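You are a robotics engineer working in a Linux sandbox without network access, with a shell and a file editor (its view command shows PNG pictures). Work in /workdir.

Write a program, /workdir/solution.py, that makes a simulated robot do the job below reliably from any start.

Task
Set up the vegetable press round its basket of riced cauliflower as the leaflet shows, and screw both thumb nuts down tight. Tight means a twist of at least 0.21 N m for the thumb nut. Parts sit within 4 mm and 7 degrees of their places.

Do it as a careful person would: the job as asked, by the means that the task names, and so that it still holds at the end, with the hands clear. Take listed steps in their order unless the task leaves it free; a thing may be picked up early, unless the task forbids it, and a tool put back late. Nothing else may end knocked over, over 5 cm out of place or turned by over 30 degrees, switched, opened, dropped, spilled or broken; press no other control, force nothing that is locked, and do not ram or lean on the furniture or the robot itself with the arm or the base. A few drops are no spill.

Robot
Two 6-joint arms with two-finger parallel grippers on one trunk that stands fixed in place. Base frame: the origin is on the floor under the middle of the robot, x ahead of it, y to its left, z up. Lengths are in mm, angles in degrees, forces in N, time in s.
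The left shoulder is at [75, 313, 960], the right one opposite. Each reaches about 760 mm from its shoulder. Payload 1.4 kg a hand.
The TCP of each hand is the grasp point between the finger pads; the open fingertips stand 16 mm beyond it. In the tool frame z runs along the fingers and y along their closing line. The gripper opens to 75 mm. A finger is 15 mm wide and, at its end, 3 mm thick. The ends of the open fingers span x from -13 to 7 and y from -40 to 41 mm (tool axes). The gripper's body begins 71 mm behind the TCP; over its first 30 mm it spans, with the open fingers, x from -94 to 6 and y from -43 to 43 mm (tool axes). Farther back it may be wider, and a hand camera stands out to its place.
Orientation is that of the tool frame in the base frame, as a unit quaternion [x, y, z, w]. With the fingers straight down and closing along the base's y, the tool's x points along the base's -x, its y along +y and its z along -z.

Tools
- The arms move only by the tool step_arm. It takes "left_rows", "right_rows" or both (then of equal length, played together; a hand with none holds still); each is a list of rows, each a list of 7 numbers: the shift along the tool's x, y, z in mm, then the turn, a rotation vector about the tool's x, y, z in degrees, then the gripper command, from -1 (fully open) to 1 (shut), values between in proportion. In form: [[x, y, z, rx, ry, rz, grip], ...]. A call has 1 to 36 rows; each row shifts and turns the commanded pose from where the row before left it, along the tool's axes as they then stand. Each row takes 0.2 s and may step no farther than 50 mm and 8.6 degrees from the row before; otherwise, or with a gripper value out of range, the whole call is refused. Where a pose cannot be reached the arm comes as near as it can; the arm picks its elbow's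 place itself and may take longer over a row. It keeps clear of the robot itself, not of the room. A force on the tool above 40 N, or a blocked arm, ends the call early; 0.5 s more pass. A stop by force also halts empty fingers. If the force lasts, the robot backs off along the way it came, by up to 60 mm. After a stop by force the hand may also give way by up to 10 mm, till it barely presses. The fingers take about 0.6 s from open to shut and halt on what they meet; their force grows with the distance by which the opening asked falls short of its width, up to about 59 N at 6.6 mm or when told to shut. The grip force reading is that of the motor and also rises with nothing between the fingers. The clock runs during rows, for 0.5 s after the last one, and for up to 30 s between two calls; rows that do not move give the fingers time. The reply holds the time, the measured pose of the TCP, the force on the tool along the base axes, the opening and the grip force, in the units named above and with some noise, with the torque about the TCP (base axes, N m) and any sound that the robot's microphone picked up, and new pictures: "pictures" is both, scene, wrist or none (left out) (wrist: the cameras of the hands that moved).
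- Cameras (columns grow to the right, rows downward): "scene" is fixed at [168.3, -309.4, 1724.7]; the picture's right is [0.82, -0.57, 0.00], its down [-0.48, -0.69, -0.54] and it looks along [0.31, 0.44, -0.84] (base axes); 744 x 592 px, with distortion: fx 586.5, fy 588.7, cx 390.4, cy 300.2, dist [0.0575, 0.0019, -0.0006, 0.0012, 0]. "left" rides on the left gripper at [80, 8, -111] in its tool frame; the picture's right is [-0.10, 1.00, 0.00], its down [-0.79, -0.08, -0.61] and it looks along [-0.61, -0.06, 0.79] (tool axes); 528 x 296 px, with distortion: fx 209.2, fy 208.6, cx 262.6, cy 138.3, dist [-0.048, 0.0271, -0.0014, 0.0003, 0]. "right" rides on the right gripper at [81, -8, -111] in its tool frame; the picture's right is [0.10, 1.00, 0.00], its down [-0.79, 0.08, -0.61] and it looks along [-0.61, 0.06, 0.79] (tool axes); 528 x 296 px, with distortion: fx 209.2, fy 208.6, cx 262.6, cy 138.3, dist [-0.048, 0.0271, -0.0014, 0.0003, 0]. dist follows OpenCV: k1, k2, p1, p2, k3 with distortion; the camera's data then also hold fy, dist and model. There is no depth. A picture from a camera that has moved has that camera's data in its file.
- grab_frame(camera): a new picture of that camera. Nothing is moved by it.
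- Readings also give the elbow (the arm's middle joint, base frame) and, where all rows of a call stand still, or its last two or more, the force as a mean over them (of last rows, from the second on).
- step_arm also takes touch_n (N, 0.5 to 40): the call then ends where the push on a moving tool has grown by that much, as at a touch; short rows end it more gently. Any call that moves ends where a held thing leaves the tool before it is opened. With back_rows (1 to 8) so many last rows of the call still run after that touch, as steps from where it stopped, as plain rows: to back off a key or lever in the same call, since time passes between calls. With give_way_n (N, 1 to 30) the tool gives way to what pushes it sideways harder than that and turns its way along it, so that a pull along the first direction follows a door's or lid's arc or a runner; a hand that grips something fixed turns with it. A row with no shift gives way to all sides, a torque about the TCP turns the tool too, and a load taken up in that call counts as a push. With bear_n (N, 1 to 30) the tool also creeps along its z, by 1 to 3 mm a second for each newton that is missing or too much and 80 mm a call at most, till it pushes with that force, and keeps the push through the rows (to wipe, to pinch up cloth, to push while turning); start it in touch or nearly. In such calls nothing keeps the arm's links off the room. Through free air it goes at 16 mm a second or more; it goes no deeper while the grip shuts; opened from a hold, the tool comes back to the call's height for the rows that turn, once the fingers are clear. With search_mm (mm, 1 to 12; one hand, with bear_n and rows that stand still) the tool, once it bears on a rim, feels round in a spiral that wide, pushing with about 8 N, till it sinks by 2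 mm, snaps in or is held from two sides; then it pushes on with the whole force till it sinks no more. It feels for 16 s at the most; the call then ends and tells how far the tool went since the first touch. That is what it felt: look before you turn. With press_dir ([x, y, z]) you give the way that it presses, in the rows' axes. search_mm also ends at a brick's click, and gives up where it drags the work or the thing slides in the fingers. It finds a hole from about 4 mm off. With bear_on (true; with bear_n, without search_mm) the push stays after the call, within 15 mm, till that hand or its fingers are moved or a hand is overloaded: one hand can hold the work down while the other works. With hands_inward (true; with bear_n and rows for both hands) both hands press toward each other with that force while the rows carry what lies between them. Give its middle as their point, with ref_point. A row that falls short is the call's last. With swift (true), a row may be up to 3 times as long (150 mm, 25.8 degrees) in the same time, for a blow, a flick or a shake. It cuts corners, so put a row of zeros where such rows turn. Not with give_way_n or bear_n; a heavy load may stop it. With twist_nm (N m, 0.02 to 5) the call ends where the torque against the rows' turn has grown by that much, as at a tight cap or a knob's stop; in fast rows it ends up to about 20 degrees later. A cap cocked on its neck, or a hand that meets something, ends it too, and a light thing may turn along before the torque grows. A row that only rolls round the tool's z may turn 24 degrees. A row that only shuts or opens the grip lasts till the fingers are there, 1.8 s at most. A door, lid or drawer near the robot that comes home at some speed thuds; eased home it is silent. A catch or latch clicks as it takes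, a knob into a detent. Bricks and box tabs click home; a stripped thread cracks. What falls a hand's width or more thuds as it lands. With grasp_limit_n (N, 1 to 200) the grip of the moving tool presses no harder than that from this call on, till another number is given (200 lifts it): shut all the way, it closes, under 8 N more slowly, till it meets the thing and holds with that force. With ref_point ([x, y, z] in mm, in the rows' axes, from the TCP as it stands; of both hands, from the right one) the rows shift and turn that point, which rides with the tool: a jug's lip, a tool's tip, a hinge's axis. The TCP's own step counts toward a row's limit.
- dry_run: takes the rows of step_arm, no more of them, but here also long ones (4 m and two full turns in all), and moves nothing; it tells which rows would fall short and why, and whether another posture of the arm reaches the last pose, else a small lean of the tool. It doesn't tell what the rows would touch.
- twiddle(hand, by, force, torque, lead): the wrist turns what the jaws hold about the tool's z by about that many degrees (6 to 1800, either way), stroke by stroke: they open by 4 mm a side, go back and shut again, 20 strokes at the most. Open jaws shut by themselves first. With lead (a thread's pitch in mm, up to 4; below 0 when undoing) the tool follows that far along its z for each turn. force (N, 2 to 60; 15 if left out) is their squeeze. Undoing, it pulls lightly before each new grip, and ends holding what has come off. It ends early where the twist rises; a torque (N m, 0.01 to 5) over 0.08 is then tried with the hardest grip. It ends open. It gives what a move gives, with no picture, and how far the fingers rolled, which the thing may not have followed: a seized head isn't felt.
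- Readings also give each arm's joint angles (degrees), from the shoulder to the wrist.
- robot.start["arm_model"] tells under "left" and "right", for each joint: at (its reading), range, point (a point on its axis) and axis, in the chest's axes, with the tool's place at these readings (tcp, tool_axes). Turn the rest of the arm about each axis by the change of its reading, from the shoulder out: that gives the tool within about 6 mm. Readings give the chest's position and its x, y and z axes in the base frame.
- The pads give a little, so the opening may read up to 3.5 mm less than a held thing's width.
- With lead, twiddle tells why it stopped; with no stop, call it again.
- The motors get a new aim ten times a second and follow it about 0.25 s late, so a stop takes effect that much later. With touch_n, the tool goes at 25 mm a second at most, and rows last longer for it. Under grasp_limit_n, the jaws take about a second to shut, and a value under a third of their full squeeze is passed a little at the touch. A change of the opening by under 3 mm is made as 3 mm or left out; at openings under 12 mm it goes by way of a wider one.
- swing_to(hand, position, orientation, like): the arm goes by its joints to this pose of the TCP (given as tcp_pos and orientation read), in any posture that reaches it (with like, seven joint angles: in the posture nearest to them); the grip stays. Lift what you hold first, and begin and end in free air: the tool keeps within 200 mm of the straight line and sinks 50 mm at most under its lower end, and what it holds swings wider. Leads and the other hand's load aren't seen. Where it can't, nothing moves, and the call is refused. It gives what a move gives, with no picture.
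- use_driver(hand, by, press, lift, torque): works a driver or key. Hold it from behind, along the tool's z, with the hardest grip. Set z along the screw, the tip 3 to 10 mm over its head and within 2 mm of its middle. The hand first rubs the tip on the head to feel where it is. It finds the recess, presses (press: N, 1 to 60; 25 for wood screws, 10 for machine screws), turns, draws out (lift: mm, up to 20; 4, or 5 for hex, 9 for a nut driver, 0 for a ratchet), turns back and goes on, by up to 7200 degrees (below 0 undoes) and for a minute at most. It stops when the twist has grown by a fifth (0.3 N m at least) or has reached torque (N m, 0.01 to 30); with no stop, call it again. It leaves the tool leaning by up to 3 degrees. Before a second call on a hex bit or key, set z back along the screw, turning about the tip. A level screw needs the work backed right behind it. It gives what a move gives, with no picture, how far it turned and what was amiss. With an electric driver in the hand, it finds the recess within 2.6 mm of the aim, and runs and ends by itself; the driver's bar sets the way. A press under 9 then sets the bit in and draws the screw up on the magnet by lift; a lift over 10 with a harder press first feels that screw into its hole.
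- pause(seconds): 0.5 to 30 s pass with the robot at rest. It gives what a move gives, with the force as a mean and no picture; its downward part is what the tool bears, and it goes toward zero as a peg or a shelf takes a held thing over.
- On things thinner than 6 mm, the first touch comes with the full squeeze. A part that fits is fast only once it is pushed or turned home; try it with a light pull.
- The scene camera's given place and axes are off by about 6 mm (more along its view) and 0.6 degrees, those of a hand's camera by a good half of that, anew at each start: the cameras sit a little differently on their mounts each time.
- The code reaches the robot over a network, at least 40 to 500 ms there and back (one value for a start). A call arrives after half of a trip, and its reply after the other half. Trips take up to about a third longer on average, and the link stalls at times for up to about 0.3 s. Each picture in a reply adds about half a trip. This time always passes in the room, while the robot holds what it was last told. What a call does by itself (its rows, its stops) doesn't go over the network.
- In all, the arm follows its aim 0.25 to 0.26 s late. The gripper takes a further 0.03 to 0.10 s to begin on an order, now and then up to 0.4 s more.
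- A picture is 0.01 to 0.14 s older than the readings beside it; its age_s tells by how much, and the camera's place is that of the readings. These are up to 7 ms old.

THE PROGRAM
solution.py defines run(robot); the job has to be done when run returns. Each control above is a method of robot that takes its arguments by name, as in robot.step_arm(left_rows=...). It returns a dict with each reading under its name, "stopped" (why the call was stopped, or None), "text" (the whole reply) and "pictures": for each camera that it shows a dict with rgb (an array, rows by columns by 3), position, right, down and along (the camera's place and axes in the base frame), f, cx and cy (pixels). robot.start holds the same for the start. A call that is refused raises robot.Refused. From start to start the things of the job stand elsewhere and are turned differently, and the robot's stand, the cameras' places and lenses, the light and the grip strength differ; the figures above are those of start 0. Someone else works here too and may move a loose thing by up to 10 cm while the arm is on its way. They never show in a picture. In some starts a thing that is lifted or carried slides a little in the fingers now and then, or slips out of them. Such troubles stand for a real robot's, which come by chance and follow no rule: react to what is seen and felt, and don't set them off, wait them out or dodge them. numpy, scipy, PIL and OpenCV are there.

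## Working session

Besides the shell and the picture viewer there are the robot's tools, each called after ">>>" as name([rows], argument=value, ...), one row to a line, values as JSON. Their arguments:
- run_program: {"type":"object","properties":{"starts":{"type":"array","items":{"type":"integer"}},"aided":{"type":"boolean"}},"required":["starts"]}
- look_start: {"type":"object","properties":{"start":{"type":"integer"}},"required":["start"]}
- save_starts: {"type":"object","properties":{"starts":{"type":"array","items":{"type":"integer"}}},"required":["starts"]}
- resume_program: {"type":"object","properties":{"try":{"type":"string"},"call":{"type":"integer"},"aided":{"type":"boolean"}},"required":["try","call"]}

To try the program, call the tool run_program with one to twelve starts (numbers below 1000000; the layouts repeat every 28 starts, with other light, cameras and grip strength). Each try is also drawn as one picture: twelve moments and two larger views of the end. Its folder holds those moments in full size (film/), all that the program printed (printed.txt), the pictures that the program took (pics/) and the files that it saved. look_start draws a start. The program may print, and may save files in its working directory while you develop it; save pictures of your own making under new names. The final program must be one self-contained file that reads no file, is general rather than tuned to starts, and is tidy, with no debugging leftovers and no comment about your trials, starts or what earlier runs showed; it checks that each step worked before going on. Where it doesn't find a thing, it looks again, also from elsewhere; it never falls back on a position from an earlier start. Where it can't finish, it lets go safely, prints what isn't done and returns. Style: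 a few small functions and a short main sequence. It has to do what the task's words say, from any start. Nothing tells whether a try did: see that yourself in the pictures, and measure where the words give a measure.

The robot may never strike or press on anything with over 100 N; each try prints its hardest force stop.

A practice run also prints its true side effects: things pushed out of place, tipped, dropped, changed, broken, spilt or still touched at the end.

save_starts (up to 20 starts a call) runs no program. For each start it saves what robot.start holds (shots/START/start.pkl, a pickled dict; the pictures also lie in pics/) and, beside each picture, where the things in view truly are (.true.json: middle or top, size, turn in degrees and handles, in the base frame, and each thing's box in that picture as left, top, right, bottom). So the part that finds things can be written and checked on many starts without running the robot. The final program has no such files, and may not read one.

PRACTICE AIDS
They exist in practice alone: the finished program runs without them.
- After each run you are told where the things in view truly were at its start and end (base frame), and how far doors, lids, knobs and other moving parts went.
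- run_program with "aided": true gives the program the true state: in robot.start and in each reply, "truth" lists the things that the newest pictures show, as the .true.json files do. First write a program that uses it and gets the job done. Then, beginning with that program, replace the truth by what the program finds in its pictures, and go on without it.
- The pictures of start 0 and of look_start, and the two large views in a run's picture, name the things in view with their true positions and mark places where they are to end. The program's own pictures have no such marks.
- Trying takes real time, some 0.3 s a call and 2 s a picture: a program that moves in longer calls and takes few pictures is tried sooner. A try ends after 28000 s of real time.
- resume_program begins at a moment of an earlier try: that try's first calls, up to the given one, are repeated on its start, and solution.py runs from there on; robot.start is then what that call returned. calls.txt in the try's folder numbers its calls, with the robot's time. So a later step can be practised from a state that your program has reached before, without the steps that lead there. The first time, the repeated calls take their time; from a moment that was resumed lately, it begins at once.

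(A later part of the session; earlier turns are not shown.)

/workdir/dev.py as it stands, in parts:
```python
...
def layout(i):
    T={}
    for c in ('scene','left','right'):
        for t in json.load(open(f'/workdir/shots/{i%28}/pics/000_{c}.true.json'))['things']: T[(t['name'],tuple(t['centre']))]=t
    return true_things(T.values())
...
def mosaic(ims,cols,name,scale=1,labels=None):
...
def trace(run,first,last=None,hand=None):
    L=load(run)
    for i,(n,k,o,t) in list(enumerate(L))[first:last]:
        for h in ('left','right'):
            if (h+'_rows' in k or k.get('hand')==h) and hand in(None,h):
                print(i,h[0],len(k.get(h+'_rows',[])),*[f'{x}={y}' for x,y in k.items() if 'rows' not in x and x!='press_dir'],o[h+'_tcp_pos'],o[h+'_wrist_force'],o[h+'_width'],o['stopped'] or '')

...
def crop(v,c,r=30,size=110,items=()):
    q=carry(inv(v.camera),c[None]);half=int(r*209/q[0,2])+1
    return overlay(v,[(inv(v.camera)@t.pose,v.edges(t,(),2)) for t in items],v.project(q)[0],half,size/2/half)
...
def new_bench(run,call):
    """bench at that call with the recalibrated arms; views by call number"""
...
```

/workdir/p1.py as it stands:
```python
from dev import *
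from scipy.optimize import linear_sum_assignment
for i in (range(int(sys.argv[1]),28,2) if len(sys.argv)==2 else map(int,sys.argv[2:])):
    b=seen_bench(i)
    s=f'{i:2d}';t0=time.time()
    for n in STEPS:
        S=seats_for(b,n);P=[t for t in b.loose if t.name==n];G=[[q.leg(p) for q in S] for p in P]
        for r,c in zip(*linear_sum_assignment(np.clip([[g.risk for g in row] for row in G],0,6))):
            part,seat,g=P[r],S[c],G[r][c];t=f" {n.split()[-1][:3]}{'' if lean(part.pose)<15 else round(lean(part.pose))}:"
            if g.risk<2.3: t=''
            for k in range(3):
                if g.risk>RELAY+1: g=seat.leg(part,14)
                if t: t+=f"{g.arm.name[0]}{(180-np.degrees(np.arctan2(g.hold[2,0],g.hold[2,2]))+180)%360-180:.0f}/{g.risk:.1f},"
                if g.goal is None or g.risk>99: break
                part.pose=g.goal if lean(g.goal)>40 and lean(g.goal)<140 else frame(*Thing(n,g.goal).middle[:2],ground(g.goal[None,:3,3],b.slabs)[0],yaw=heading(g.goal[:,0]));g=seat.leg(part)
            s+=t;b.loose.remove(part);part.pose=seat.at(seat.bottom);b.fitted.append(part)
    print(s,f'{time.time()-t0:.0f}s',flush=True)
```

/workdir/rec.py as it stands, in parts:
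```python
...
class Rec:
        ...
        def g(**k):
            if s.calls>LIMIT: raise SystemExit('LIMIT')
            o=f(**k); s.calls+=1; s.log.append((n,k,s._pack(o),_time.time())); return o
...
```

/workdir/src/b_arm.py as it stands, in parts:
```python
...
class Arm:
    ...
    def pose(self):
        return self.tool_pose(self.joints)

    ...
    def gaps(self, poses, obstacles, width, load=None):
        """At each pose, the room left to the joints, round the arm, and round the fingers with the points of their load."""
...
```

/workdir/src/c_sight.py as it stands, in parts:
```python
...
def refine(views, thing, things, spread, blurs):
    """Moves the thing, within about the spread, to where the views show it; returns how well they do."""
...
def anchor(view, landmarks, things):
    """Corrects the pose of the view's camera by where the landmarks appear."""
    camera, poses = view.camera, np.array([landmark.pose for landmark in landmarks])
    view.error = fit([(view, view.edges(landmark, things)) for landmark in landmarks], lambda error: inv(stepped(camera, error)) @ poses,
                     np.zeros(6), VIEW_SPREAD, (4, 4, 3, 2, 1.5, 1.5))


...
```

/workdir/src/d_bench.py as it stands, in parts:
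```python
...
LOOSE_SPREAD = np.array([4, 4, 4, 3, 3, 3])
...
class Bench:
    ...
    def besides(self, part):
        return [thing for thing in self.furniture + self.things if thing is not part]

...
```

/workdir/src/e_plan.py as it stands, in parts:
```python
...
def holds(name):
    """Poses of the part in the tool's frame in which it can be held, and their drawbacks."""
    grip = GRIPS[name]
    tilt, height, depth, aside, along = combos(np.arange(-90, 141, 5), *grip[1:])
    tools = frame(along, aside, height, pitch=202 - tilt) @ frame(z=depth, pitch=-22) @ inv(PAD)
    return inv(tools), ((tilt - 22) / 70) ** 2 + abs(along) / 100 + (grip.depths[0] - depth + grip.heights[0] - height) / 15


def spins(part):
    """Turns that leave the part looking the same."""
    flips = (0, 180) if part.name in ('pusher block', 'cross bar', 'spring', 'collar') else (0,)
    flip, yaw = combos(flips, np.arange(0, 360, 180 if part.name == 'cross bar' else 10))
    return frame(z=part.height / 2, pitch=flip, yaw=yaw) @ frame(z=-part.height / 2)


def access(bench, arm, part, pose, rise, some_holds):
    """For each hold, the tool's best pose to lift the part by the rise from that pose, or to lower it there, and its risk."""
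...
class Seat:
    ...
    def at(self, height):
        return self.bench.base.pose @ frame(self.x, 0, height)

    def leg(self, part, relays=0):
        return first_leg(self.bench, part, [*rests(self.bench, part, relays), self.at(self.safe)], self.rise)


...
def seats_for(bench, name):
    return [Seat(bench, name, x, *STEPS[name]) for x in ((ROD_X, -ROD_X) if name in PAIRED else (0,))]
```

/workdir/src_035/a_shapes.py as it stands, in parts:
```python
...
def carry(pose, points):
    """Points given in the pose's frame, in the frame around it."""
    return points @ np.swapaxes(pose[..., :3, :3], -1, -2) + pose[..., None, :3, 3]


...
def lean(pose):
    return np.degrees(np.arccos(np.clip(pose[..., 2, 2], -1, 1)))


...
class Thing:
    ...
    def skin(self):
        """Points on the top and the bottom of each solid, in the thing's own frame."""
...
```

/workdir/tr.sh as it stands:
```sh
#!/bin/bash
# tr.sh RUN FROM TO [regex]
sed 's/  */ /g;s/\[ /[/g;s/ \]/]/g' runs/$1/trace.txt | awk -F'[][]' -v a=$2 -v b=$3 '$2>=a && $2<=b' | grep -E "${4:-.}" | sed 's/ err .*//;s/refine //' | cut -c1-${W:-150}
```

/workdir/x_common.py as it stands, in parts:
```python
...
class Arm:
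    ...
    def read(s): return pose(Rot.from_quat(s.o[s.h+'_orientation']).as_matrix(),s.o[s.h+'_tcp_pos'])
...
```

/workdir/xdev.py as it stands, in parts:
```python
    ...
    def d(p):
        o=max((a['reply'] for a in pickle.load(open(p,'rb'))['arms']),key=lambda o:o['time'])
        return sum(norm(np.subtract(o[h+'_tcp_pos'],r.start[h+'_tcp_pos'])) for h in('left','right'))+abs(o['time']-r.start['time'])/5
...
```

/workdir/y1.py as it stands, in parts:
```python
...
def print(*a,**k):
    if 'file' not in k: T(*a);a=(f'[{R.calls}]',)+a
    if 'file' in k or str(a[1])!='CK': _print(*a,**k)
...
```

```bash
cd /workdir; cat /tmp/plan_old.txt 2>/dev/null | head -30; ls seen | head -70 | tr '\n' ' '; ls lab/cal | tr '\n' ' '; cat j13.py
```

```text
 0 bas:l55/2.3, bar:r10/4.0,l30/0.9, 14s
 1 19s
 2 16s
 3 bar:r0/5.6,l45/2.6, 17s
 4 16s
 5 col39:l-60/4.3, nut59:r-75/3.3, 24s
 6 20s
 7 bar:r45/3.1, col26:l-55/3.1, nut85:l95/2.5, 18s
 8 18s
 9 21s
10 bar:r-10/4.2,l30/0.9, 20s
11 15s
12 21s
13 18s
14 bar:r5/4.4,l40/1.3, 17s
15 bar:r0/3.7,l15/0.7, spr89:r-55/2.9, 20s
16 pan:l45/4.3, bar:r-15/7.1,r-30/3.7, spr:r40/2.7, 16s
17 bar:r5/4.9,l45/1.9, 14s
18 bar:r20/4.7,l35/1.0, spr110:l105/2.6, nut83:l-80/3.8, 19s
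19 14s
20 16s
21 14s
22 16s
23 bar:r0/4.2,l40/1.2, 13s
24 bar:r-5/4.4,l35/1.2, nut95:l-70/3.7, 17s
25 bar:r0/4.1,r35/0.9, spr93:l-50/2.3, 14s
26 14s
27 15s
0.pkl 1.pkl 10.pkl 11.pkl 12.pkl 13.pkl 14.pkl 15.pkl 16.pkl 17.pkl 18.pkl 19.pkl 2.pkl 20.pkl 21.pkl 22.pkl 23.pkl 24.pkl 25.pkl 27.pkl 3.pkl 4.pkl 5.pkl 6.pkl 7.pkl 8.pkl 9.pkl e0.pkl e1.pkl e10.pkl e11.pkl e12.pkl e13.pkl e14.pkl e15.pkl e16.pkl e17.pkl e18.pkl e19.pkl e2.pkl e20.pkl e21.pkl e22.pkl e23.pkl e24.pkl e25.pkl e27.pkl e3.pkl e4.pkl e5.pkl e6.pkl e7.pkl e8.pkl e9.pkl 033_start224.pkl 033_start236.pkl 033_start241.pkl 033_start244.pkl 033_start247.pkl 033_start249.pkl 033_start251.pkl 033_start274.pkl 034_start281.pkl 034_start283.pkl 034_start285.pkl 034_start286.pkl 034_start288.pkl 034_start290.pkl 034_start294.pkl 034_start298.pkl 035_start282.pkl 035_start284.pkl 035_start291.pkl 035_start295.pkl 035_start297.pkl 035_start301.pkl 035_start305.pkl 035_start306.pkl 035_start318.pkl 036_start289.pkl 036_start296.pkl 036_start304.pkl 036_start307.pkl 036_start313.pkl 036_start319.pkl 036_start322.pkl 036_start325.pkl """survey calibration replay: against the truth, and on the later views"""
from dev import *
os.makedirs('lab/cal',exist_ok=True)
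def later(g,b):
    r=[]
    for p in g.P[30::2]:
        v=g.view(p);S=[(t,v.edges(t,b.slabs)) for t in b.slabs];n=sum(len(e) for _,e in S)
        if n>60: r.append(sum(v.support(inv(v.camera)@t.pose,e,1).sum() for t,e in S if len(e))/n)
    return np.array([np.mean(r),np.percentile(r,10)])*100
for run in sum([runs(p) for p in sys.argv[2:]],[])[int(sys.argv[1])::2]:
    if not glob.glob(f'runs/{run}/ck'): continue
    old,g=run_bench(run);m0=later(g,old);b=Bench(g);b.arms=old.arms
    for a in b.arms: a.errors=np.zeros(18);a.balance=np.ones(4,np.float32)
    t=time.time();V=[g.view(p) for p in g.P[:10]];b.find_base(V);rough=[a.errors.copy() for a in b.arms];b.find_furniture(V);V+=[g.view(p) for p in g.P[10:30]]
    calibrate(b.arms,V,b.slabs,b.slabs,(5,4,3,3));calibrate(b.arms,V,b.slabs,b.slabs,(3,2,2,1.5,1.5));t=time.time()-t
    print(run,m0.round(),later(g,b).round(),(b.base.pose-layout(g.n)[0].pose)[:2,3].round(1),'rough',max(abs(a.errors-e)[:6].max() for a,e in zip(b.arms,rough)).round(1),*[a.errors[[0,1,2,6,7,8]].round(1) for a in b.arms],round(t),flush=True)
    pickle.dump(([a.errors for a in b.arms],[(x.name,x.pose) for x in b.slabs+b.furniture]),open(f'lab/cal/{run}.pkl','wb'))
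```

```bash
cd /workdir; W=170 ./tr.sh 036_start322 480 830 | head -120
```

```text
[480] lower set_in 47.3 left 0.2 8 calls [0.1 -0.3 0.2] [369.3 158.3 918.2]
[487] sits_at 0.48 [0.51 0.4] d [-0.9 -0.3 -3.3] [-0.9 -1.4 -0.] lean 1.7
[492] inspect -0.27 [-0.15 -0.37] d [-4.1 4.4 -5.8] [-1.7 1.5 -0.] lean 1.9
[492] spot spring 2 2500 0.52 [548. -53. 758.] 90
[492] inspect 0.15 [0.15 0.14] d [-0.8 -0.4 -0.7] [0.2 -0.1 0.] lean 90.2
[496] inspect 0.14 [0.08 0.17] d [0.4 -0.1 0.5] [-2.3 3.3 0.] lean 93.3
[496] spot spring 2 2500 0.53 [548. -53. 757.] 88
[496] inspect 0.12 [0.09 0.14] d [0.3 -0. -0.4] [-1.2 0.2 0.] lean 88.5
[500] inspect 0.19 [0.19 0.18] d [-1.1 -0.2 1.] [-0.6 0.9 0.] lean 89.4
[500] spot spring 2 2500 0.54 [548. -53. 757.] 90
[500] inspect 0.19 [0.18 0.19] d [-0.7 -0.3 -0.] [-0.1 -0.5 0.] lean 89.7
[506] spot spring 3 13886 0.5 [549. -52. 758.] 90
[510] inspect 0.13 [0.11 0.15] d [-2.4 -0.6 -1.] [0.4 0.6 0.] lean 90.8
[510] spot spring 2 2500 0.54 [548. -53. 758.] 93
[510] inspect 0.13 [0.1 0.16] d [-1. 0.5 -1.5] [1.6 -1.1 -0.] lean 91.6
[514] inspect 0.14 [0.12 0.15] d [-0.3 -1.1 -0.2] [3. -0.7 0.] lean 90.3
[514] spot spring 2 2500 0.49 [549. -52. 756.] 88
[514] inspect 0.13 [0.11 0.14] d [-1.6 -1. 0.5] [0.3 1.4 0.] lean 89.1
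[518] inspect 0.17 [0.16 0.17] d [0.6 0.4 -0.] [-0. 0.5 0.] lean 89.6
[518] spot spring 2 2500 0.55 [548. -54. 759.] 85
[518] inspect 0.17 [0.17 0.15] d [0.8 0.3 -1.1] [2.2 2.2 -0.] lean 87.1
[518] spot spring 3 13803 0.2 [462. 90. 772.] 111
[523] inspect -0.22 [-0.08 -0.31] d [-2.7 1.7 1.] [0.4 2.9 -0.] lean 114.0
[523] spot spring 2 2500 0.19 [467. 96. 778.] 84
[564] spot spring 20 13886 0.53 [551. -53. 757.] 90
[568] inspect 0.15 [0.1 0.19] d [-2.6 0. -0.7] [0.1 0.5 -0.] lean 90.4
[568] spot spring 2 2500 0.56 [548. -53. 757.] 89
[568] inspect 0.17 [0.1 0.22] d [-0.9 -0.9 -1.3] [2.3 -3.3 -0.] lean 85.8
[572] inspect 0.17 [0.11 0.22] d [-0.7 -0.4 -0.2] [2.7 -0.5 0.] lean 85.5
[572] spot spring 2 2500 0.56 [547. -51. 758.] 87
[572] inspect 0.18 [0.12 0.22] d [0.4 -1.5 -1.7] [0.9 -1.3 0.] lean 85.9
[576] inspect 0.16 [0.13 0.17] d [0.6 0. -0.4] [-0.6 -0.1 -0.1] lean 85.8
[576] spot spring 2 2500 0.55 [549. -52. 756.] 89
[576] inspect 0.15 [0.13 0.15] d [-1.4 -1.1 -0.3] [2.5 -1.4 0.] lean 87.4
[576] spot spring 20 13804 0.5 [550. -52. 757.] 92
[580] inspect 0.19 [0.17 0.19] d [-3.5 -1.5 -1.6] [-5.8 -2.7 -0.] lean 89.0
[580] spot spring 2 2500 0.54 [550. -52. 755.] 90
[580] inspect 0.18 [0.16 0.18] d [-0.6 -0.6 0.7] [-2.6 1.2 -0.] lean 91.5
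[584] inspect 0.17 [0.15 0.19] d [-0.1 -0.2 0.7] [-1.5 0.8 0.] lean 92.4
[584] spot spring 2 2500 0.56 [549. -52. 757.] 88
[584] inspect 0.17 [0.13 0.19] d [-1.2 -0.6 -0.3] [0.5 0.8 0.] lean 88.7
[588] inspect 0.17 [0.16 0.16] d [-0.8 -0.5 0.5] [1.1 0.5 -0.] lean 89.5
[588] spot spring 2 2500 0.53 [549. -53. 757.] 88
[588] inspect 0.17 [0.16 0.17] d [-1.5 -0.6 0.] [-0.9 1.2 0.] lean 88.8
[588] spot spring 20 13801 0.3 [540. -54. 761.] 105
[592] inspect -0.01 [0.04 -0.06] d [6.4 2.2 5.4] [0.2 1.5 0.] lean 106.4
[592] spot spring 2 2500 0.52 [549. -53. 756.] 89
[592] inspect 0.17 [0.18 0.15] d [-0.9 -1. -0.1] [-1.7 -1.4 0.] lean 87.8
[596] inspect 0.16 [0.14 0.16] d [-0.8 -0.1 -0.] [-1.7 -0.1 0.] lean 87.8
[596] spot spring 2 2500 0.5 [549. -54. 757.] 92
[596] inspect 0.14 [0.08 0.18] d [-0.2 0.9 -0.5] [2. 0.6 -0.] lean 93.1
[600] inspect 0.13 [0.07 0.18] d [-0.2 0.1 0.1] [-0.5 0.5 0.] lean 93.6
[600] spot spring 2 2500 0.56 [550. -54. 756.] 89
[600] inspect 0.11 [0.04 0.18] d [-1.5 0.5 -0.1] [0.5 -0.5 -0.] lean 88.1
[600] spot spring 20 13789 0.18 [657. 521. 760.] 6
[605] inspect 0.09 [0.05 0.12] d [6.9 3.3 13.8] [-0.6 -0.3 -0.] lean 5.6
[605] spot spring 2 2500 0.18 [646. 537. 759.] 4
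[605] Trying again: the spring is not to be found.
[609] inspect -0.14 [-0.19 -0.08] d [2.9 -0.2 -4.2] [1.8 2.7 -0.] lean 3.6
[609] spot spring 2 2500 0.17 [646. 460. 749.] 89
[615] spot spring 3 13886 0.17 [653. 514. 757.] 2
[619] inspect 0.06 [0.11 -0.] d [12.2 5.4 14.4] [-0.5 -0.4 -0.] lean 1.7
[619] spot spring 2 2500 0.16 [641. 427. 751.] 96
[619] spot spring 3 13834 0.18 [660. 409. 760.] 13
[623] inspect -0.04 [0.02 -0.11] d [2.3 0. -1.] [-0.1 2.5 0.] lean 15.5
[623] spot spring 2 2500 0.12 [641. 490. 748.] 89
[664] spot spring 20 13886 0.45 [552. -51. 756.] 91
[668] inspect 0.11 [0.06 0.15] d [-3.6 -1. 1.1] [5.1 1.9 0.1] lean 93.3
[668] spot spring 2 2500 0.51 [549. -53. 757.] 86
[668] inspect 0.13 [0.08 0.18] d [-0.9 0.4 0.3] [-2.4 1.9 0.] lean 87.8
[672] inspect 0.16 [0.17 0.13] d [0.4 -0.3 0.4] [0.1 1.5 -0.] lean 89.3
[672] spot spring 2 2500 0.54 [549. -53. 756.] 89
[672] inspect 0.15 [0.17 0.11] d [-0.3 -0.1 0.1] [-2.4 0.2 0.] lean 89.5
[676] inspect 0.09 [0.04 0.12] d [-0.4 -0.4 1.4] [-3.3 0.4 0.] lean 90.2
[676] spot spring 2 2500 0.48 [548. -53. 758.] 91
[676] inspect 0.1 [0.09 0.11] d [-0.9 -0.4 -0.9] [1.7 -0.1 0.] lean 91.2
[676] spot spring 20 13805 0.16 [544. 181. 778.] 92
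[681] inspect 0.08 [-0.02 0.2] d [-3.5 -2.4 -3.5] [1.6 -0.3 0.] lean 91.9
[681] spot spring 2 2500 0.19 [542. 190. 778.] 91
[681] spot spring 20 13770 0.17 [400. 309. 768.] 17
[685] inspect -0.27 [-0.3 -0.23] d [-10.2 -4.2 1.2] [-1. 0.3 -0.] lean 18.4
[685] spot spring 2 2500 0.13 [423. 233. 791.] 27
[685] spot spring 20 13714 0.23 [534. -42. 766.] 4
[690] inspect -0.03 [0.03 -0.08] d [12. -4.6 -8.7] [-1. -1.2 0.2] lean 5.3
[690] spot spring 2 2500 0.54 [549. -53. 757.] 90
[690] inspect 0.16 [0.1 0.19] d [-0.6 -0. 0.4] [-2.9 1.4 -0.] lean 90.6
[694] inspect 0.18 [0.18 0.16] d [1.5 1.1 -0.4] [-2.7 -0.4 0.] lean 89.9
[694] spot spring 2 2500 0.54 [547. -52. 758.] 90
[694] inspect 0.17 [0.18 0.16] d [0.2 0.3 0.3] [1.6 1.4 -0.] lean 90.9
[698] inspect 0.16 [0.08 0.22] d [1.1 -1.7 -0.7] [-0.5 2. -0.] lean 93.0
[698] spot spring 2 2500 0.55 [549. -53. 756.] 88
[698] inspect 0.13 [0.05 0.2] d [-0.3 0.1 -0.4] [1.2 1.3 -0.] lean 89.9
[698] Trying again: the spring is not to be found.
[702] inspect 0.18 [0.12 0.23] d [-1. -0.3 1.1] [0.5 -0.4 0.] lean 89.5
[702] spot spring 2 2500 0.52 [547. -52. 757.] 90
[702] inspect 0.18 [0.12 0.21] d [-0. -0.9 -0.3] [-0.3 0.3 -0.] lean 90.2
[706] inspect 0.18 [0.13 0.23] d [0.3 0.6 -0.7] [0.5 -0.1 0.] lean 90.1
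[706] spot spring 2 2500 0.56 [548. -54. 757.] 86
[706] inspect 0.18 [0.09 0.25] d [-1. 0.9 0.1] [0.8 -0.8 0.] lean 85.7
[710] inspect 0.15 [0.1 0.18] d [-0.3 1.3 0.9] [-0.1 1.2 -0.] lean 86.9
[710] spot spring 2 2500 0.54 [547. -51. 758.] 92
[710] inspect 0.14 [0.09 0.18] d [-0.1 -1. -0.9] [0.4 -1.8 0.] lean 89.9
[716] spot spring 3 13886 0.47 [549. -52. 757.] 89
[720] inspect 0.18 [0.13 0.22] d [-1.5 -1.4 -0.3] [1.8 0.7 0.1] lean 90.0
[720] spot spring 2 2500 0.53 [549. -53. 756.] 90
[720] inspect 0.17 [0.12 0.2] d [-1.3 0.5 0.6] [2.6 1. 0.] lean 90.5
[724] inspect 0.13 [0.06 0.19] d [0.9 0.3 -0.5] [1.2 -0.1 -0.] lean 90.3
[724] spot spring 2 2500 0.56 [548. -53. 758.] 90
[724] inspect 0.14 [0.07 0.2] d [-0. 0.1 -1.2] [0. 0.3 -0.] lean 90.2
[728] inspect 0.14 [0.09 0.17] d [-0.9 -0.6 0.5] [-0.2 0.2 -0.] lean 90.4
[728] spot spring 2 2500 0.5 [547. -52. 757.] 86
[728] inspect 0.13 [0.1 0.15] d [-0.8 -0.7 0.1] [0.3 1.3 0.] lean 87.1
[728] spot spring 3 13802 0.24 [557. -45. 755.] 89
[732] inspect -0.0 [0.02 -0.02] d [-2. 3.7 9.2] [0.7 0.6 -0.] lean 89.4
[732] spot spring 2 2500 0.53 [548. -52. 757.] 87
[732] inspect 0.11 [0.07 0.14] d [-1.1 -0.7 -0.7] [2.1 -1.3 -0.] lean 86.0
[736] inspect 0.16 [0.13 0.19] d [0.5 -0.5 -0.1] [-1.1 -0.9 -0.] lean 85.2
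[736] spot spring 2 2500 0.56 [550. -54. 756.] 90
[736] inspect 0.14 [0.11 0.16] d [-0.8 1.1 0.2] [2.4 0.9 -0.] lean 91.2
[740] inspect 0.13 [0.12 0.13] d [-0.1 0.2 0.5] [1.9 -0.4 -0.] lean 91.1
```

```bash
cd /workdir; cat > n1.py <<'E'
from dev import *
b,view=new_bench('036_start322',492)
ims=[]
for a,z in((488,492),(493,496),(497,500),(507,510)):
    for v in view(a,z):
        ims.append(crop(v,np.array([548,-53,757.]),40,280))
mosaic(ims,4,'a')
E
python3 n1.py; (python3 p1.py 0 > /tmp/plan0.txt 2>&1; python3 p1.py 1 > /tmp/plan1.txt 2>&1) &
```

```text
(no output)
```

View /workdir/v/a.png

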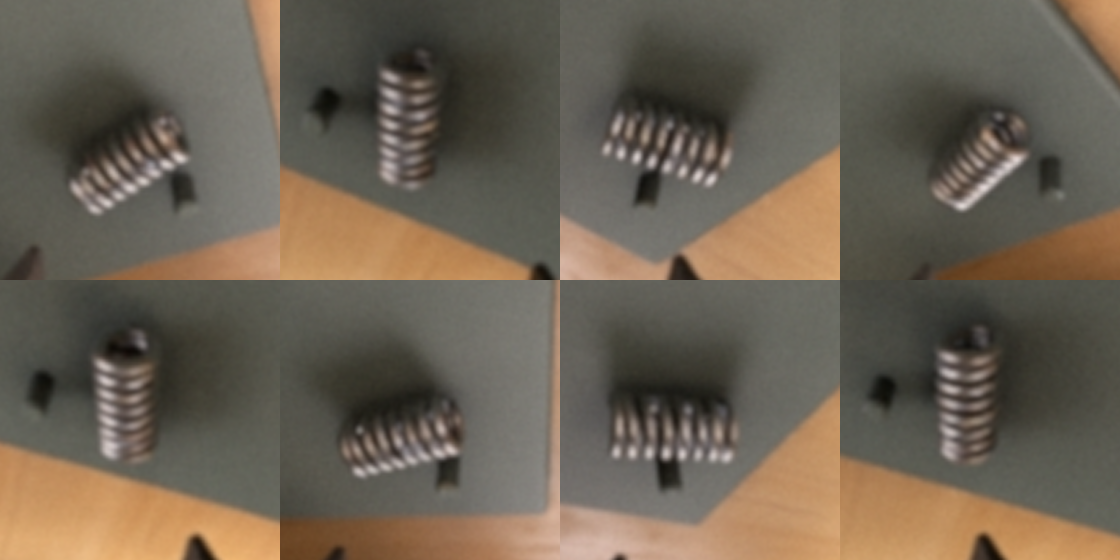

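```bash
cd /workdir; cat > n2.py <<'E'
import glob,re,collections,numpy as np
R=collections.defaultdict(list)
for f in sorted(glob.glob('runs/03[3-9]_*/trace.txt')):
    L=open(f).read().split('\n')
    for i,l in enumerate(L):
        m=re.match(r'\[(\d+)\]\s+spot (.*) 2 2500 ([-\d.]+) \[(.*)\] (\d+)',l)
        if m:
            n=re.match(r'\[(\d+)\]\s+refine inspect ([-\d.]+) \[(.*?)\]',L[i+1]);p=re.match(r'\[(\d+)\]\s+refine inspect ([-\d.]+)',L[i-1])
            R[m[2]].append((f[5:17],int(m[1]),float(m[3]),float(n[2]) if n and n[1]==m[1] else None,n[3] if n and n[1]==m[1] else '',float(p[2]) if p else None,' '.join(m[4].split()),m[5]))
for n,r in R.items():
    ok=[x for x in r if x[3] is not None];s=np.array([x[2]+x[3] for x in ok])
    print(n,len(r),len(ok),'sum pct',np.percentile(s,[0,5,25,50]).round(2),'rejected likely',sorted(x[2] for x in r if x[3] is None)[-6:])
    for x in ok:
        if x[2]+x[3]<.85 and not(x[0]=='036_start322' and n=='spring' and 490<x[1]<820): print('    ',*x)
E
python3 n2.py
```

```text
spring 206 161 sum pct [0.58 0.64 0.74 0.95] rejected likely [0.27, 0.28, 0.28, 0.29, 0.3, 0.31]
     033_start244 67 0.57 0.27 0.29 0.22 0.26 555. -63. 749. 91
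     033_start251 73 0.52 0.28 0.29 0.25 0.28 515. -124. 766. 3
     033_start274 72 0.51 0.29 0.1  0.42 0.41 458. 306. 752. 107
     033_start274 397 0.52 0.25 0.28 0.21 0.23 460. 303. 752. 78
     033_start274 429 0.55 0.25 0.16 0.33 0.27 312. 406. 757. 89
     033_start274 445 0.55 0.28 0.18 0.35 0.26 313. 406. 757. 93
     034_start298 472 0.56 0.27 0.21 0.3  0.24 555. 277. 748. 93
     035_start295 71 0.55 0.27 0.19 0.32 0.25 563. -10. 749. 86
     035_start295 354 0.49 0.25 0.26 0.23 0.24 564. -9. 749. 87
     035_start295 358 0.49 0.23 0.23 0.22 0.24 564. -10. 749. 91
     035_start295 362 0.44 0.16 0.17 0.15 0.17 562. -11. 750. 87
     035_start295 372 0.54 0.29 0.3  0.26 0.3 564. -9. 749. 90
     035_start306 385 0.49 0.32 0.34 0.27 0.32 549. -84. 767. 3
     036_start322 820 0.54 0.17 0.12 0.2  0.17 549. -53. 756. 89
     036_start322 824 0.56 0.18 0.22 0.13 0.17 548. -53. 757. 92
     036_start322 828 0.54 0.15 0.11 0.18 0.15 548. -53. 756. 90
     036_start322 838 0.57 0.14 0.1  0.17 0.17 549. -52. 757. 87
     036_start322 842 0.56 0.2 0.19 0.2  0.2 548. -54. 757. 93
     036_start325 78 0.52 0.31 0.22 0.39 0.31 668. 304. 768. 5
drip pan 39 39 sum pct [0.63 1.01 1.11 1.15] rejected likely []
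     035_start282 72 0.44 0.19 0.32 0.05 0.27 509. 367. 775. 12
drain grid 32 32 sum pct [1.35 1.39 1.58 1.67] rejected likely []
basket 38 38 sum pct [0.95 0.97 1.07 1.15] rejected likely []
press plate 32 32 sum pct [1.18 1.29 1.4  1.44] rejected likely []
pusher block 81 38 sum pct [0.48 0.64 1.27 1.36] rejected likely [0.33, 0.33, 0.33, 0.33, 0.34, 0.34]
     034_start294 571 0.4 0.3  0.38 -0.02 0.08 567. 212. 798. 75
     034_start294 585 0.4 0.26 -0.    0.35 0.14 398. 74. 801. 28
     034_start294 886 0.38 0.1 -0.02  0.2  -0.01 150. -183. 763. 86
     034_start294 974 0.36 0.32 0.46 0.18 0.04 231. -311. 762. 91
     034_start294 1051 0.36 0.19 0.08 0.31 0.06 213. 411. 765. 97
cross bar 59 59 sum pct [0.82 1.02 1.17 1.33] rejected likely []
     036_start296 72 0.49 0.33 0.22 0.44 0.35 183. -536. 751. 1
     036_start319 302 0.59 0.24 0.21 0.24 0.58 447. -312. 757. 0
collar 197 68 sum pct [0.53 1.02 1.3  1.44] rejected likely [0.21, 0.22, 0.23, 0.24, 0.25, 0.28]
     033_start241 853 0.16 0.37 0.27 0.39 0.32 633. 278. 758. 88
     033_start241 1093 0.17 0.44 0.36 0.45 0.35 569. 258. 761. 74
thumb nut 72 72 sum pct [0.49 0.68 1.05 1.19] rejected likely []
     036_start304 68 0.36 0.13 0.19 0.08 0.29 372. 22. 756. 87
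     036_start304 72 0.4 0.2 0.25 0.15 0.16 377. 23. 756. 93
     036_start304 76 0.38 0.24 0.19 0.28 0.27 377. 23. 755. 89
     036_start304 80 0.39 0.24 0.25 0.22 0.29 376. 20. 757. 95
     036_start304 84 0.49 0.24 0.33 0.16 0.24 374. 23. 757. 93
     036_start304 88 0.53 0.26 0.29 0.22 0.28 375. 21. 757. 98
```

```bash
cd /workdir; W=170 ./tr.sh 036_start296 60 75 'bar|inspect'; W=170 ./tr.sh 036_start296 295 345 | head -70; python3 -c "
from dev import *
for i in range(28):
    L=layout(i)
    for t in L:
        if t.name=='cross bar' : print(i,t.raw['centre'],t.raw['yaw'],t.raw['tilt'],t.raw['foot_top_z'],'base',L[0].pose[:2,3])
"
```

```text
[64] spot cross bar 30 12024 0.5 [185. -535. 756.] 2
[68] inspect 0.38 [0.33 0.38] d [2.7 -0.7 -3.3] [-1.9 2.6 0.1] lean 2.6
[68] inspect 0.36 [0.3 0.38] d [0.4 0.3 -1.4] [-0. 0.8 0.] lean 1.5
[72] inspect 0.35 [0.22 0.46] d [-0. -2.9 -1.5] [-3.4 1.7 0.5] lean 2.5
[72] spot cross bar 2 2500 0.49 [183. -536. 751.] 1
[72] inspect 0.33 [0.22 0.44] d [1.4 -2.3 2.2] [0.7 0.7 0.2] lean 0.7
[299] sits_at 0.62 [0.54 0.64] d [0.2 -1.3 -1.3] [0.4 0.4 0.] lean 0.6
[299] CK 299 pusher block
[299] == cross bar
[303] inspect 0.52 [0.36 0.61] d [3.1 2.8 -0.7] [14. 0.3 -0.5] lean 14.5
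[303] spot cross bar 2 2500 0.69 [184. -540. 752.] 2
[303] inspect 0.36 [0.23 0.45] d [-1.1 -0. 0.2] [0.2 1.5 0.1] lean 1.1
[303] take cross bar right tilt 20 [183. -540. 752.] 1
[306] take 0.32 [0.23 0.45 0.12] d [-0. 0.1 0.2] [0.3 0.1 0.] lean 1.4
[306] Trying again: the cross bar is no longer where it was.
[311] inspect 0.46 [0.59 0.29] d [2.7 2.2 0.6] [-9.7 -0.1 -0.] lean 8.3
[311] spot cross bar 2 2500 0.63 [186. -540. 751.] 2
[311] inspect 0.47 [0.6 0.3] d [0.2 0.3 0.1] [-0.8 -0. -0.] lean 9.0
[311] take cross bar right tilt 25 [185. -538. 753.] 9
[314] take 0.36 [0.56 0.3 0.1] d [0.2 0.2 -0.2] [-0.7 -0. -0.] lean 9.7
[314] Trying again: the cross bar is no longer where it was.
[319] inspect 0.52 [0.39 0.6] d [2.7 2.4 -0.1] [-6.1 0. 0.1] lean 15.8
[319] spot cross bar 2 2500 0.7 [184. -534. 755.] 2
[319] inspect 0.52 [0.39 0.6] d [0.1 0.1 0.] [-0.5 0. -0.] lean 16.3
[319] Trying again: neither hand can take the cross bar to its place.
[323] inspect 0.41 [0.38 0.4] d [-1.5 -0.6 0.] [0.7 -0. -0.1] lean 15.6
[323] spot cross bar 2 2500 0.65 [184. -539. 752.] 4
[323] inspect 0.41 [0.39 0.4] d [-0. -0. -0.] [0.1 -0. -0.] lean 15.5
[323] Trying again: neither hand can take the cross bar to its place.
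[327] inspect 0.52 [0.35 0.61] d [1.6 0.9 0.6] [-3. 0.1 0.4] lean 18.5
[327] spot cross bar 2 2500 0.7 [183. -536. 752.] 1
[327] inspect 0.52 [0.35 0.61] d [0.1 0.1 0.] [-0.4 0. -0.] lean 18.9
[327] Trying again: neither hand can take the cross bar to its place.
[331] inspect 0.46 [0.49 0.38] d [-0.3 -0.5 -0.2] [1.6 -0.1 -0.4] lean 17.3
[331] spot cross bar 2 2500 0.62 [188. -540. 752.] 2
[331] inspect 0.46 [0.49 0.38] d [-0. -0.1 0.] [0.3 0. -0.] lean 17.0
[331] Trying again: neither hand can take the cross bar to its place.
[335] inspect 0.5 [0.35 0.6] d [0.2 0.3 -0.2] [0.8 0. 0.2] lean 16.2
[335] spot cross bar 2 2500 0.67 [184. -537. 752.] 1
[335] inspect 0.5 [0.35 0.61] d [0.1 0.1 0.] [-0.2 0. 0.1] lean 16.4
[335] Trying again: neither hand can take the cross bar to its place.
[339] inspect 0.46 [0.55 0.37] d [-0.3 0.2 0.7] [0.3 0.1 -0.1] lean 16.2
[339] spot cross bar 2 2500 0.58 [183. -538. 753.] 1
[339] inspect 0.46 [0.55 0.37] d [-0. -0. -0.] [0.1 -0. -0.] lean 16.1
[339] Not done: neither hand can take the cross bar to its place.
0 [545.0, -213.0, 756.0] -150.0 6 [740.0, 772.0] base [419. 266.]
1 [383.0, -334.0, 755.0] -88.0 3 [740.0, 771.0] base [387. 136.]
2 [492.0, -413.0, 756.0] -43.0 4 [740.0, 772.0] base [451.  33.]
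3 [432.0, -315.0, 757.0] -89.0 0 [748.0, 766.0] base [438.  98.]
4 [568.0, -347.0, 757.0] -82.0 0 [748.0, 766.0] base [442.  77.]
5 [294.0, -445.0, 757.0] 9.0 0 [748.0, 766.0] base [362. -34.]
6 [467.0, -354.0, 754.0] 163.0 5 [740.0, 768.0] base [391. 107.]
7 [391.0, -251.0, 755.0] 31.0 5 [740.0, 771.0] base [404. 186.]
8 [396.0, -337.0, 757.0] -36.0 0 [748.0, 766.0] base [399. 101.]
9 [310.0, -354.0, 755.0] 76.0 3 [740.0, 770.0] base [391. 120.]
10 [293.0, -235.0, 757.0] -3.0 0 [748.0, 766.0] base [328. 186.]
11 [446.0, -324.0, 757.0] 166.0 0 [748.0, 766.0] base [431.  91.]
12 [311.0, -449.0, 755.0] -30.0 4 [740.0, 769.0] base [339.  -4.]
13 [418.0, -408.0, 754.0] 6.0 8 [740.0, 768.0] base [426.  58.]
14 [447.0, -309.0, 755.0] -35.0 4 [740.0, 771.0] base [472. 165.]
15 [392.0, -222.0, 757.0] 1.0 0 [748.0, 766.0] base [316. 176.]
16 [179.0, -536.0, 753.0] 133.0 14 [740.0, 766.0] base [ 467. -149.]
17 [431.0, -344.0, 755.0] -41.0 5 [740.0, 771.0] base [500. 121.]
18 [596.0, -321.0, 749.0] 30.0 0 [740.0, 758.0] base [457. 143.]
19 [407.0, -348.0, 757.0] 168.0 0 [748.0, 766.0] base [441.  68.]
20 [359.0, -297.0, 757.0] 0.0 0 [748.0, 766.0] base [350. 100.]
21 [539.0, -325.0, 757.0] 178.0 0 [748.0, 766.0] base [446. 108.]
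22 [445.0, -239.0, 757.0] -163.0 0 [748.0, 766.0] base [376. 152.]
23 [473.0, -295.0, 757.0] 170.0 0 [748.0, 766.0] base [466. 148.]
24 [323.0, -273.0, 755.0] -175.0 12 [740.0, 770.0] base [434. 165.]
25 [331.0, -361.0, 756.0] 162.0 9 [740.0, 772.0] base [433.  54.]
26 [413.0, -357.0, 755.0] -3.0 14 [740.0, 770.0] base [411.  99.]
27 [439.0, -328.0, 757.0] 4.0 0 [748.0, 766.0] base [402.  58.]
```

```bash
cd /workdir; cat > n3.py <<'E'
from dev import *
b,view=new_bench('036_start296',319)
V=view(315,319)
for v in V: anchor(v,b.slabs,b.things)
p=[t for t in b.loose if t.name=='cross bar'][0]
for _ in range(3): print(refine(V,p,b.besides(p),LOOSE_SPREAD*[1,1,1,2,2,1],(4,3,2,1)),p.middle,lean(p.pose))
pickle.dump(p.pose,open('/tmp/bar16.pkl','wb'))
print(carry(p.pose,p.skin())[:,2].min())
H,D=holds(p.name);seat=seats_for(b,p.name)[0]
for a in b.arms:
    t,r=access(b,a,p,p.pose,30,H);print(a.name,'pick',r.reshape(-1,3).T.round(1)[:,8:40])
    t,r=access(b,a,p,seat.at(seat.safe),seat.rise,H);print(a.name,'seat',r.reshape(-1,3).T.round(1)[:,8:40])
a=b.arms[1]
for k in range(14*3,30*3,6):
    T=p.pose@spins(p)@inv(H[k]);print(k//3*5-90,a.gaps(T[:2],b.besides(p)+[p],48).round(1).ravel())
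for _ in range(3):
    t=time.time();g=seat.leg(p,14);print(g.risk,g.arm.name,time.time()-t)
mosaic([crop(v,p.middle,140,500,[p]) for v in V],2,'a')
E
python3 n3.py
```

```text
0.5430658945916329 [ 178.65 -537.23  752.16] 16.091573035993072
0.5436547733619118 [ 178.7  -537.22  752.09] 16.519173470616675
0.5435284393093552 [ 178.7  -537.22  752.08] 16.528875608608022
737.7019167084989
left pick [[inf inf inf inf inf inf inf inf inf inf inf inf inf inf inf inf inf inf inf inf inf inf inf inf inf inf inf inf inf inf inf inf]
 [inf inf inf inf inf inf inf inf inf inf inf inf inf inf inf inf inf inf inf inf inf inf inf inf inf inf inf inf inf inf inf inf]
 [inf inf inf inf inf inf inf inf inf inf inf inf inf inf inf inf inf inf inf inf inf inf inf inf inf inf inf inf inf inf inf inf]]
left seat [[inf inf inf inf inf inf inf inf inf inf inf inf inf inf inf inf inf inf inf inf 0.8 0.7 0.9 1.3 inf inf inf inf inf inf inf inf]
 [inf inf inf inf inf inf inf inf inf inf inf inf inf inf inf inf inf inf inf inf inf inf inf inf inf inf inf inf inf inf inf inf]
 [inf inf inf inf inf inf inf inf inf inf inf inf inf inf inf inf inf inf inf 1.1 0.5 0.6 0.9 1.3 inf inf inf inf inf inf inf inf]]
right pick [[inf inf inf inf inf inf inf inf inf inf inf inf inf inf inf inf inf inf inf inf inf inf inf inf inf inf inf inf inf inf inf inf]
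 [inf inf inf inf inf inf inf inf inf inf inf inf inf inf inf inf inf inf inf inf inf inf inf inf inf inf inf inf inf inf inf inf]
 [inf inf inf inf inf inf inf inf inf inf inf inf inf inf inf inf inf inf inf inf inf inf inf inf inf inf inf inf inf inf inf inf]]
right seat [[inf inf inf inf inf inf inf inf inf inf inf inf inf inf 0.6 0.4 0.3 0.3 0.4 0.5 0.5 0.7 0.9 1.3 inf inf inf inf inf inf inf inf]
 [inf inf 2.8 2.3 2.2 inf inf inf inf inf inf inf inf inf 0.9 0.4 0.3 0.4 0.6 1.2 inf inf inf inf inf inf inf inf inf inf inf inf]
 [inf inf inf inf inf inf inf inf inf inf inf inf inf 1.2 0.5 0.3 0.3 0.3 0.3 0.3 0.4 0.6 0.9 1.4 inf inf inf inf inf inf inf inf]]
-20 [ 174.5   -8.1   -0.3 -185.8 -185.8 -185.8]
-10 [ 244.7  -12.2   -0.  -188.3 -188.3 -188.3]
0 [ 273.8  -14.2    0.3 -194.  -194.  -194. ]
10 [ 211.6  -13.8   -0.6 -201.5 -201.5 -201.5]
20 [ 151.3  -11.1   -1.2 -210.3 -210.3 -210.3]
30 [  93.1   -6.    -1.7 -219.7 -219.7 -219.7]
40 [  38.2   -9.8   -1.9 -229.6 -229.6 -229.6]
50 [ -10.1    2.7   -1.8 -239.8 -239.8 -239.8]
inf left 0.7322337627410889
inf left 0.6384458541870117
inf left 0.6596927642822266
```

View /workdir/v/a.png

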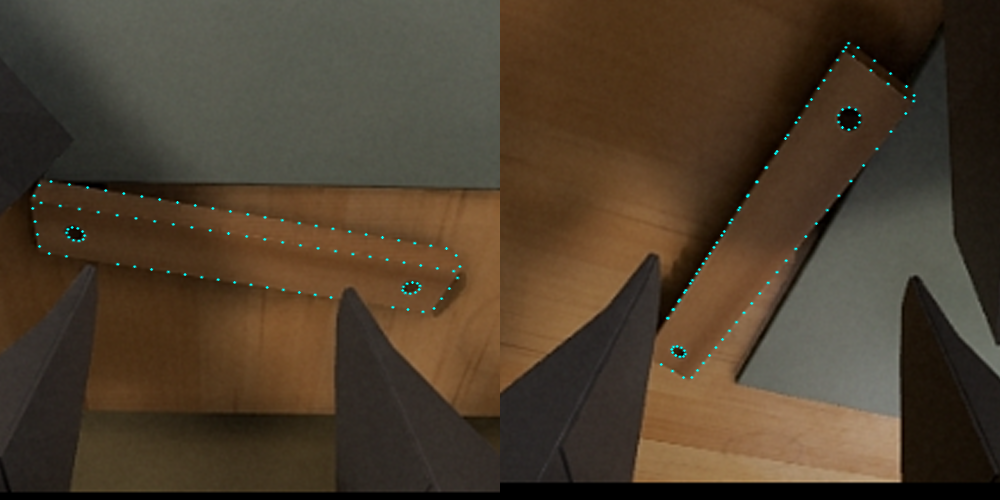

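```bash
cd /workdir; for r in $(ls runs | grep -E '^03[2-6]_'); do n=${r#*start}; l=$((n%28)); case $l in 13|16|24|25|26) echo == $r $l; W=130 ./tr.sh $r 0 3000 | awk '/== cross bar/{f=1} /== spring/{f=0} f' | grep -E 'take cross|width|align|Trying' | head -9;; esac; done; cat /tmp/plan0.txt
```

```text
== 032_start237 13
[279] take cross bar right tilt 30 [406. -417. 754.] 10
[282] Trying again: the cross bar is no longer where it was.
[287] take cross bar right tilt 30 [405. -415. 754.] 10
[296] width 35.4 [-0.3 0. -0.4]
[300] align 0.57 [0.53 0.55] d [-0.4 0.9 -3.5] [0.4 -0.5 -0.2] lean 0.8
[304] align 0.55 [0.53 0.48] d [-0.6 0.8 -0.6] [0. 0. 0.1] lean 0.4
== 033_start249 25
[274] take cross bar right tilt 0 [320. -361. 757.] 2
[277] Trying again: the cross bar is no longer where it was.
[282] take cross bar right tilt 10 [301. -408. 753.] 2
[290] width 35.6 [-0.2 0. -0.6]
[303] take cross bar right tilt 35 [404. -255. 757.] 0
[316] width 35.4 [-0.3 0. -0.]
[320] align 0.54 [0.51 0.51] d [-1. -1.4 0.7] [-0.3 0.4 -0.3] lean 1.0
[323] align 0.52 [0.49 0.49] d [-0.2 1.1 -2.1] [-0. -0.1 0.3] lean 0.5
== 035_start296 16
== 035_start305 25
[291] take cross bar right tilt 0 [321. -360. 758.] 2
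[301] width 35.6 [0.3 0. 0.7]
[317] take cross bar right tilt 35 [429. -243. 756.] 1
[326] width 35.4 [0.6 0. 0.4]
[330] align 0.56 [0.53 0.52] d [-0.1 -1. -0.1] [-0.5 -0.1 -0.3] lean 0.8
[334] align 0.56 [0.51 0.54] d [0.1 -0.6 0.1] [-1. 0.1 -0.3] lean 0.5
== 035_start306 26
[278] take cross bar right tilt 40 [418. -359. 756.] 15
[294] width 35.4 [-0.3 0. 0.3]
[298] align 0.57 [0.58 0.46] d [0.4 0.2 0.4] [-0.8 -0.4 0.2] lean 1.3
[304] align 0.52 [0.51 0.46] d [-0.9 -0.1 0.8] [-0.8 -0.6 0.1] lean 0.2
== 036_start296 16
[303] take cross bar right tilt 20 [183. -540. 752.] 1
[306] Trying again: the cross bar is no longer where it was.
[311] take cross bar right tilt 25 [185. -538. 753.] 9
[314] Trying again: the cross bar is no longer where it was.
[319] Trying again: neither hand can take the cross bar to its place.
[323] Trying again: neither hand can take the cross bar to its place.
[327] Trying again: neither hand can take the cross bar to its place.
[331] Trying again: neither hand can take the cross bar to its place.
[335] Trying again: neither hand can take the cross bar to its place.
== 036_start304 24
[306] take cross bar right tilt -5 [324. -276. 758.] 2
[317] width 35.5 [0.4 0. 0.6]
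[331] take cross bar left tilt 35 [353. -116. 758.] 3
[344] width 35.8 [0.4 0. -0.1]
[348] align 0.53 [0.47 0.54] d [0. 0.4 0.1] [-0.9 0.1 -0.2] lean 1.1
[353] align 0.51 [0.43 0.48 0.53] d [-0.1 0.6 0.] [-1.2 0.2 -0.2] lean 0.2
 0 bas:l55/2.3, bar:r10/4.0,l30/0.9, 14s
 2 16s
```

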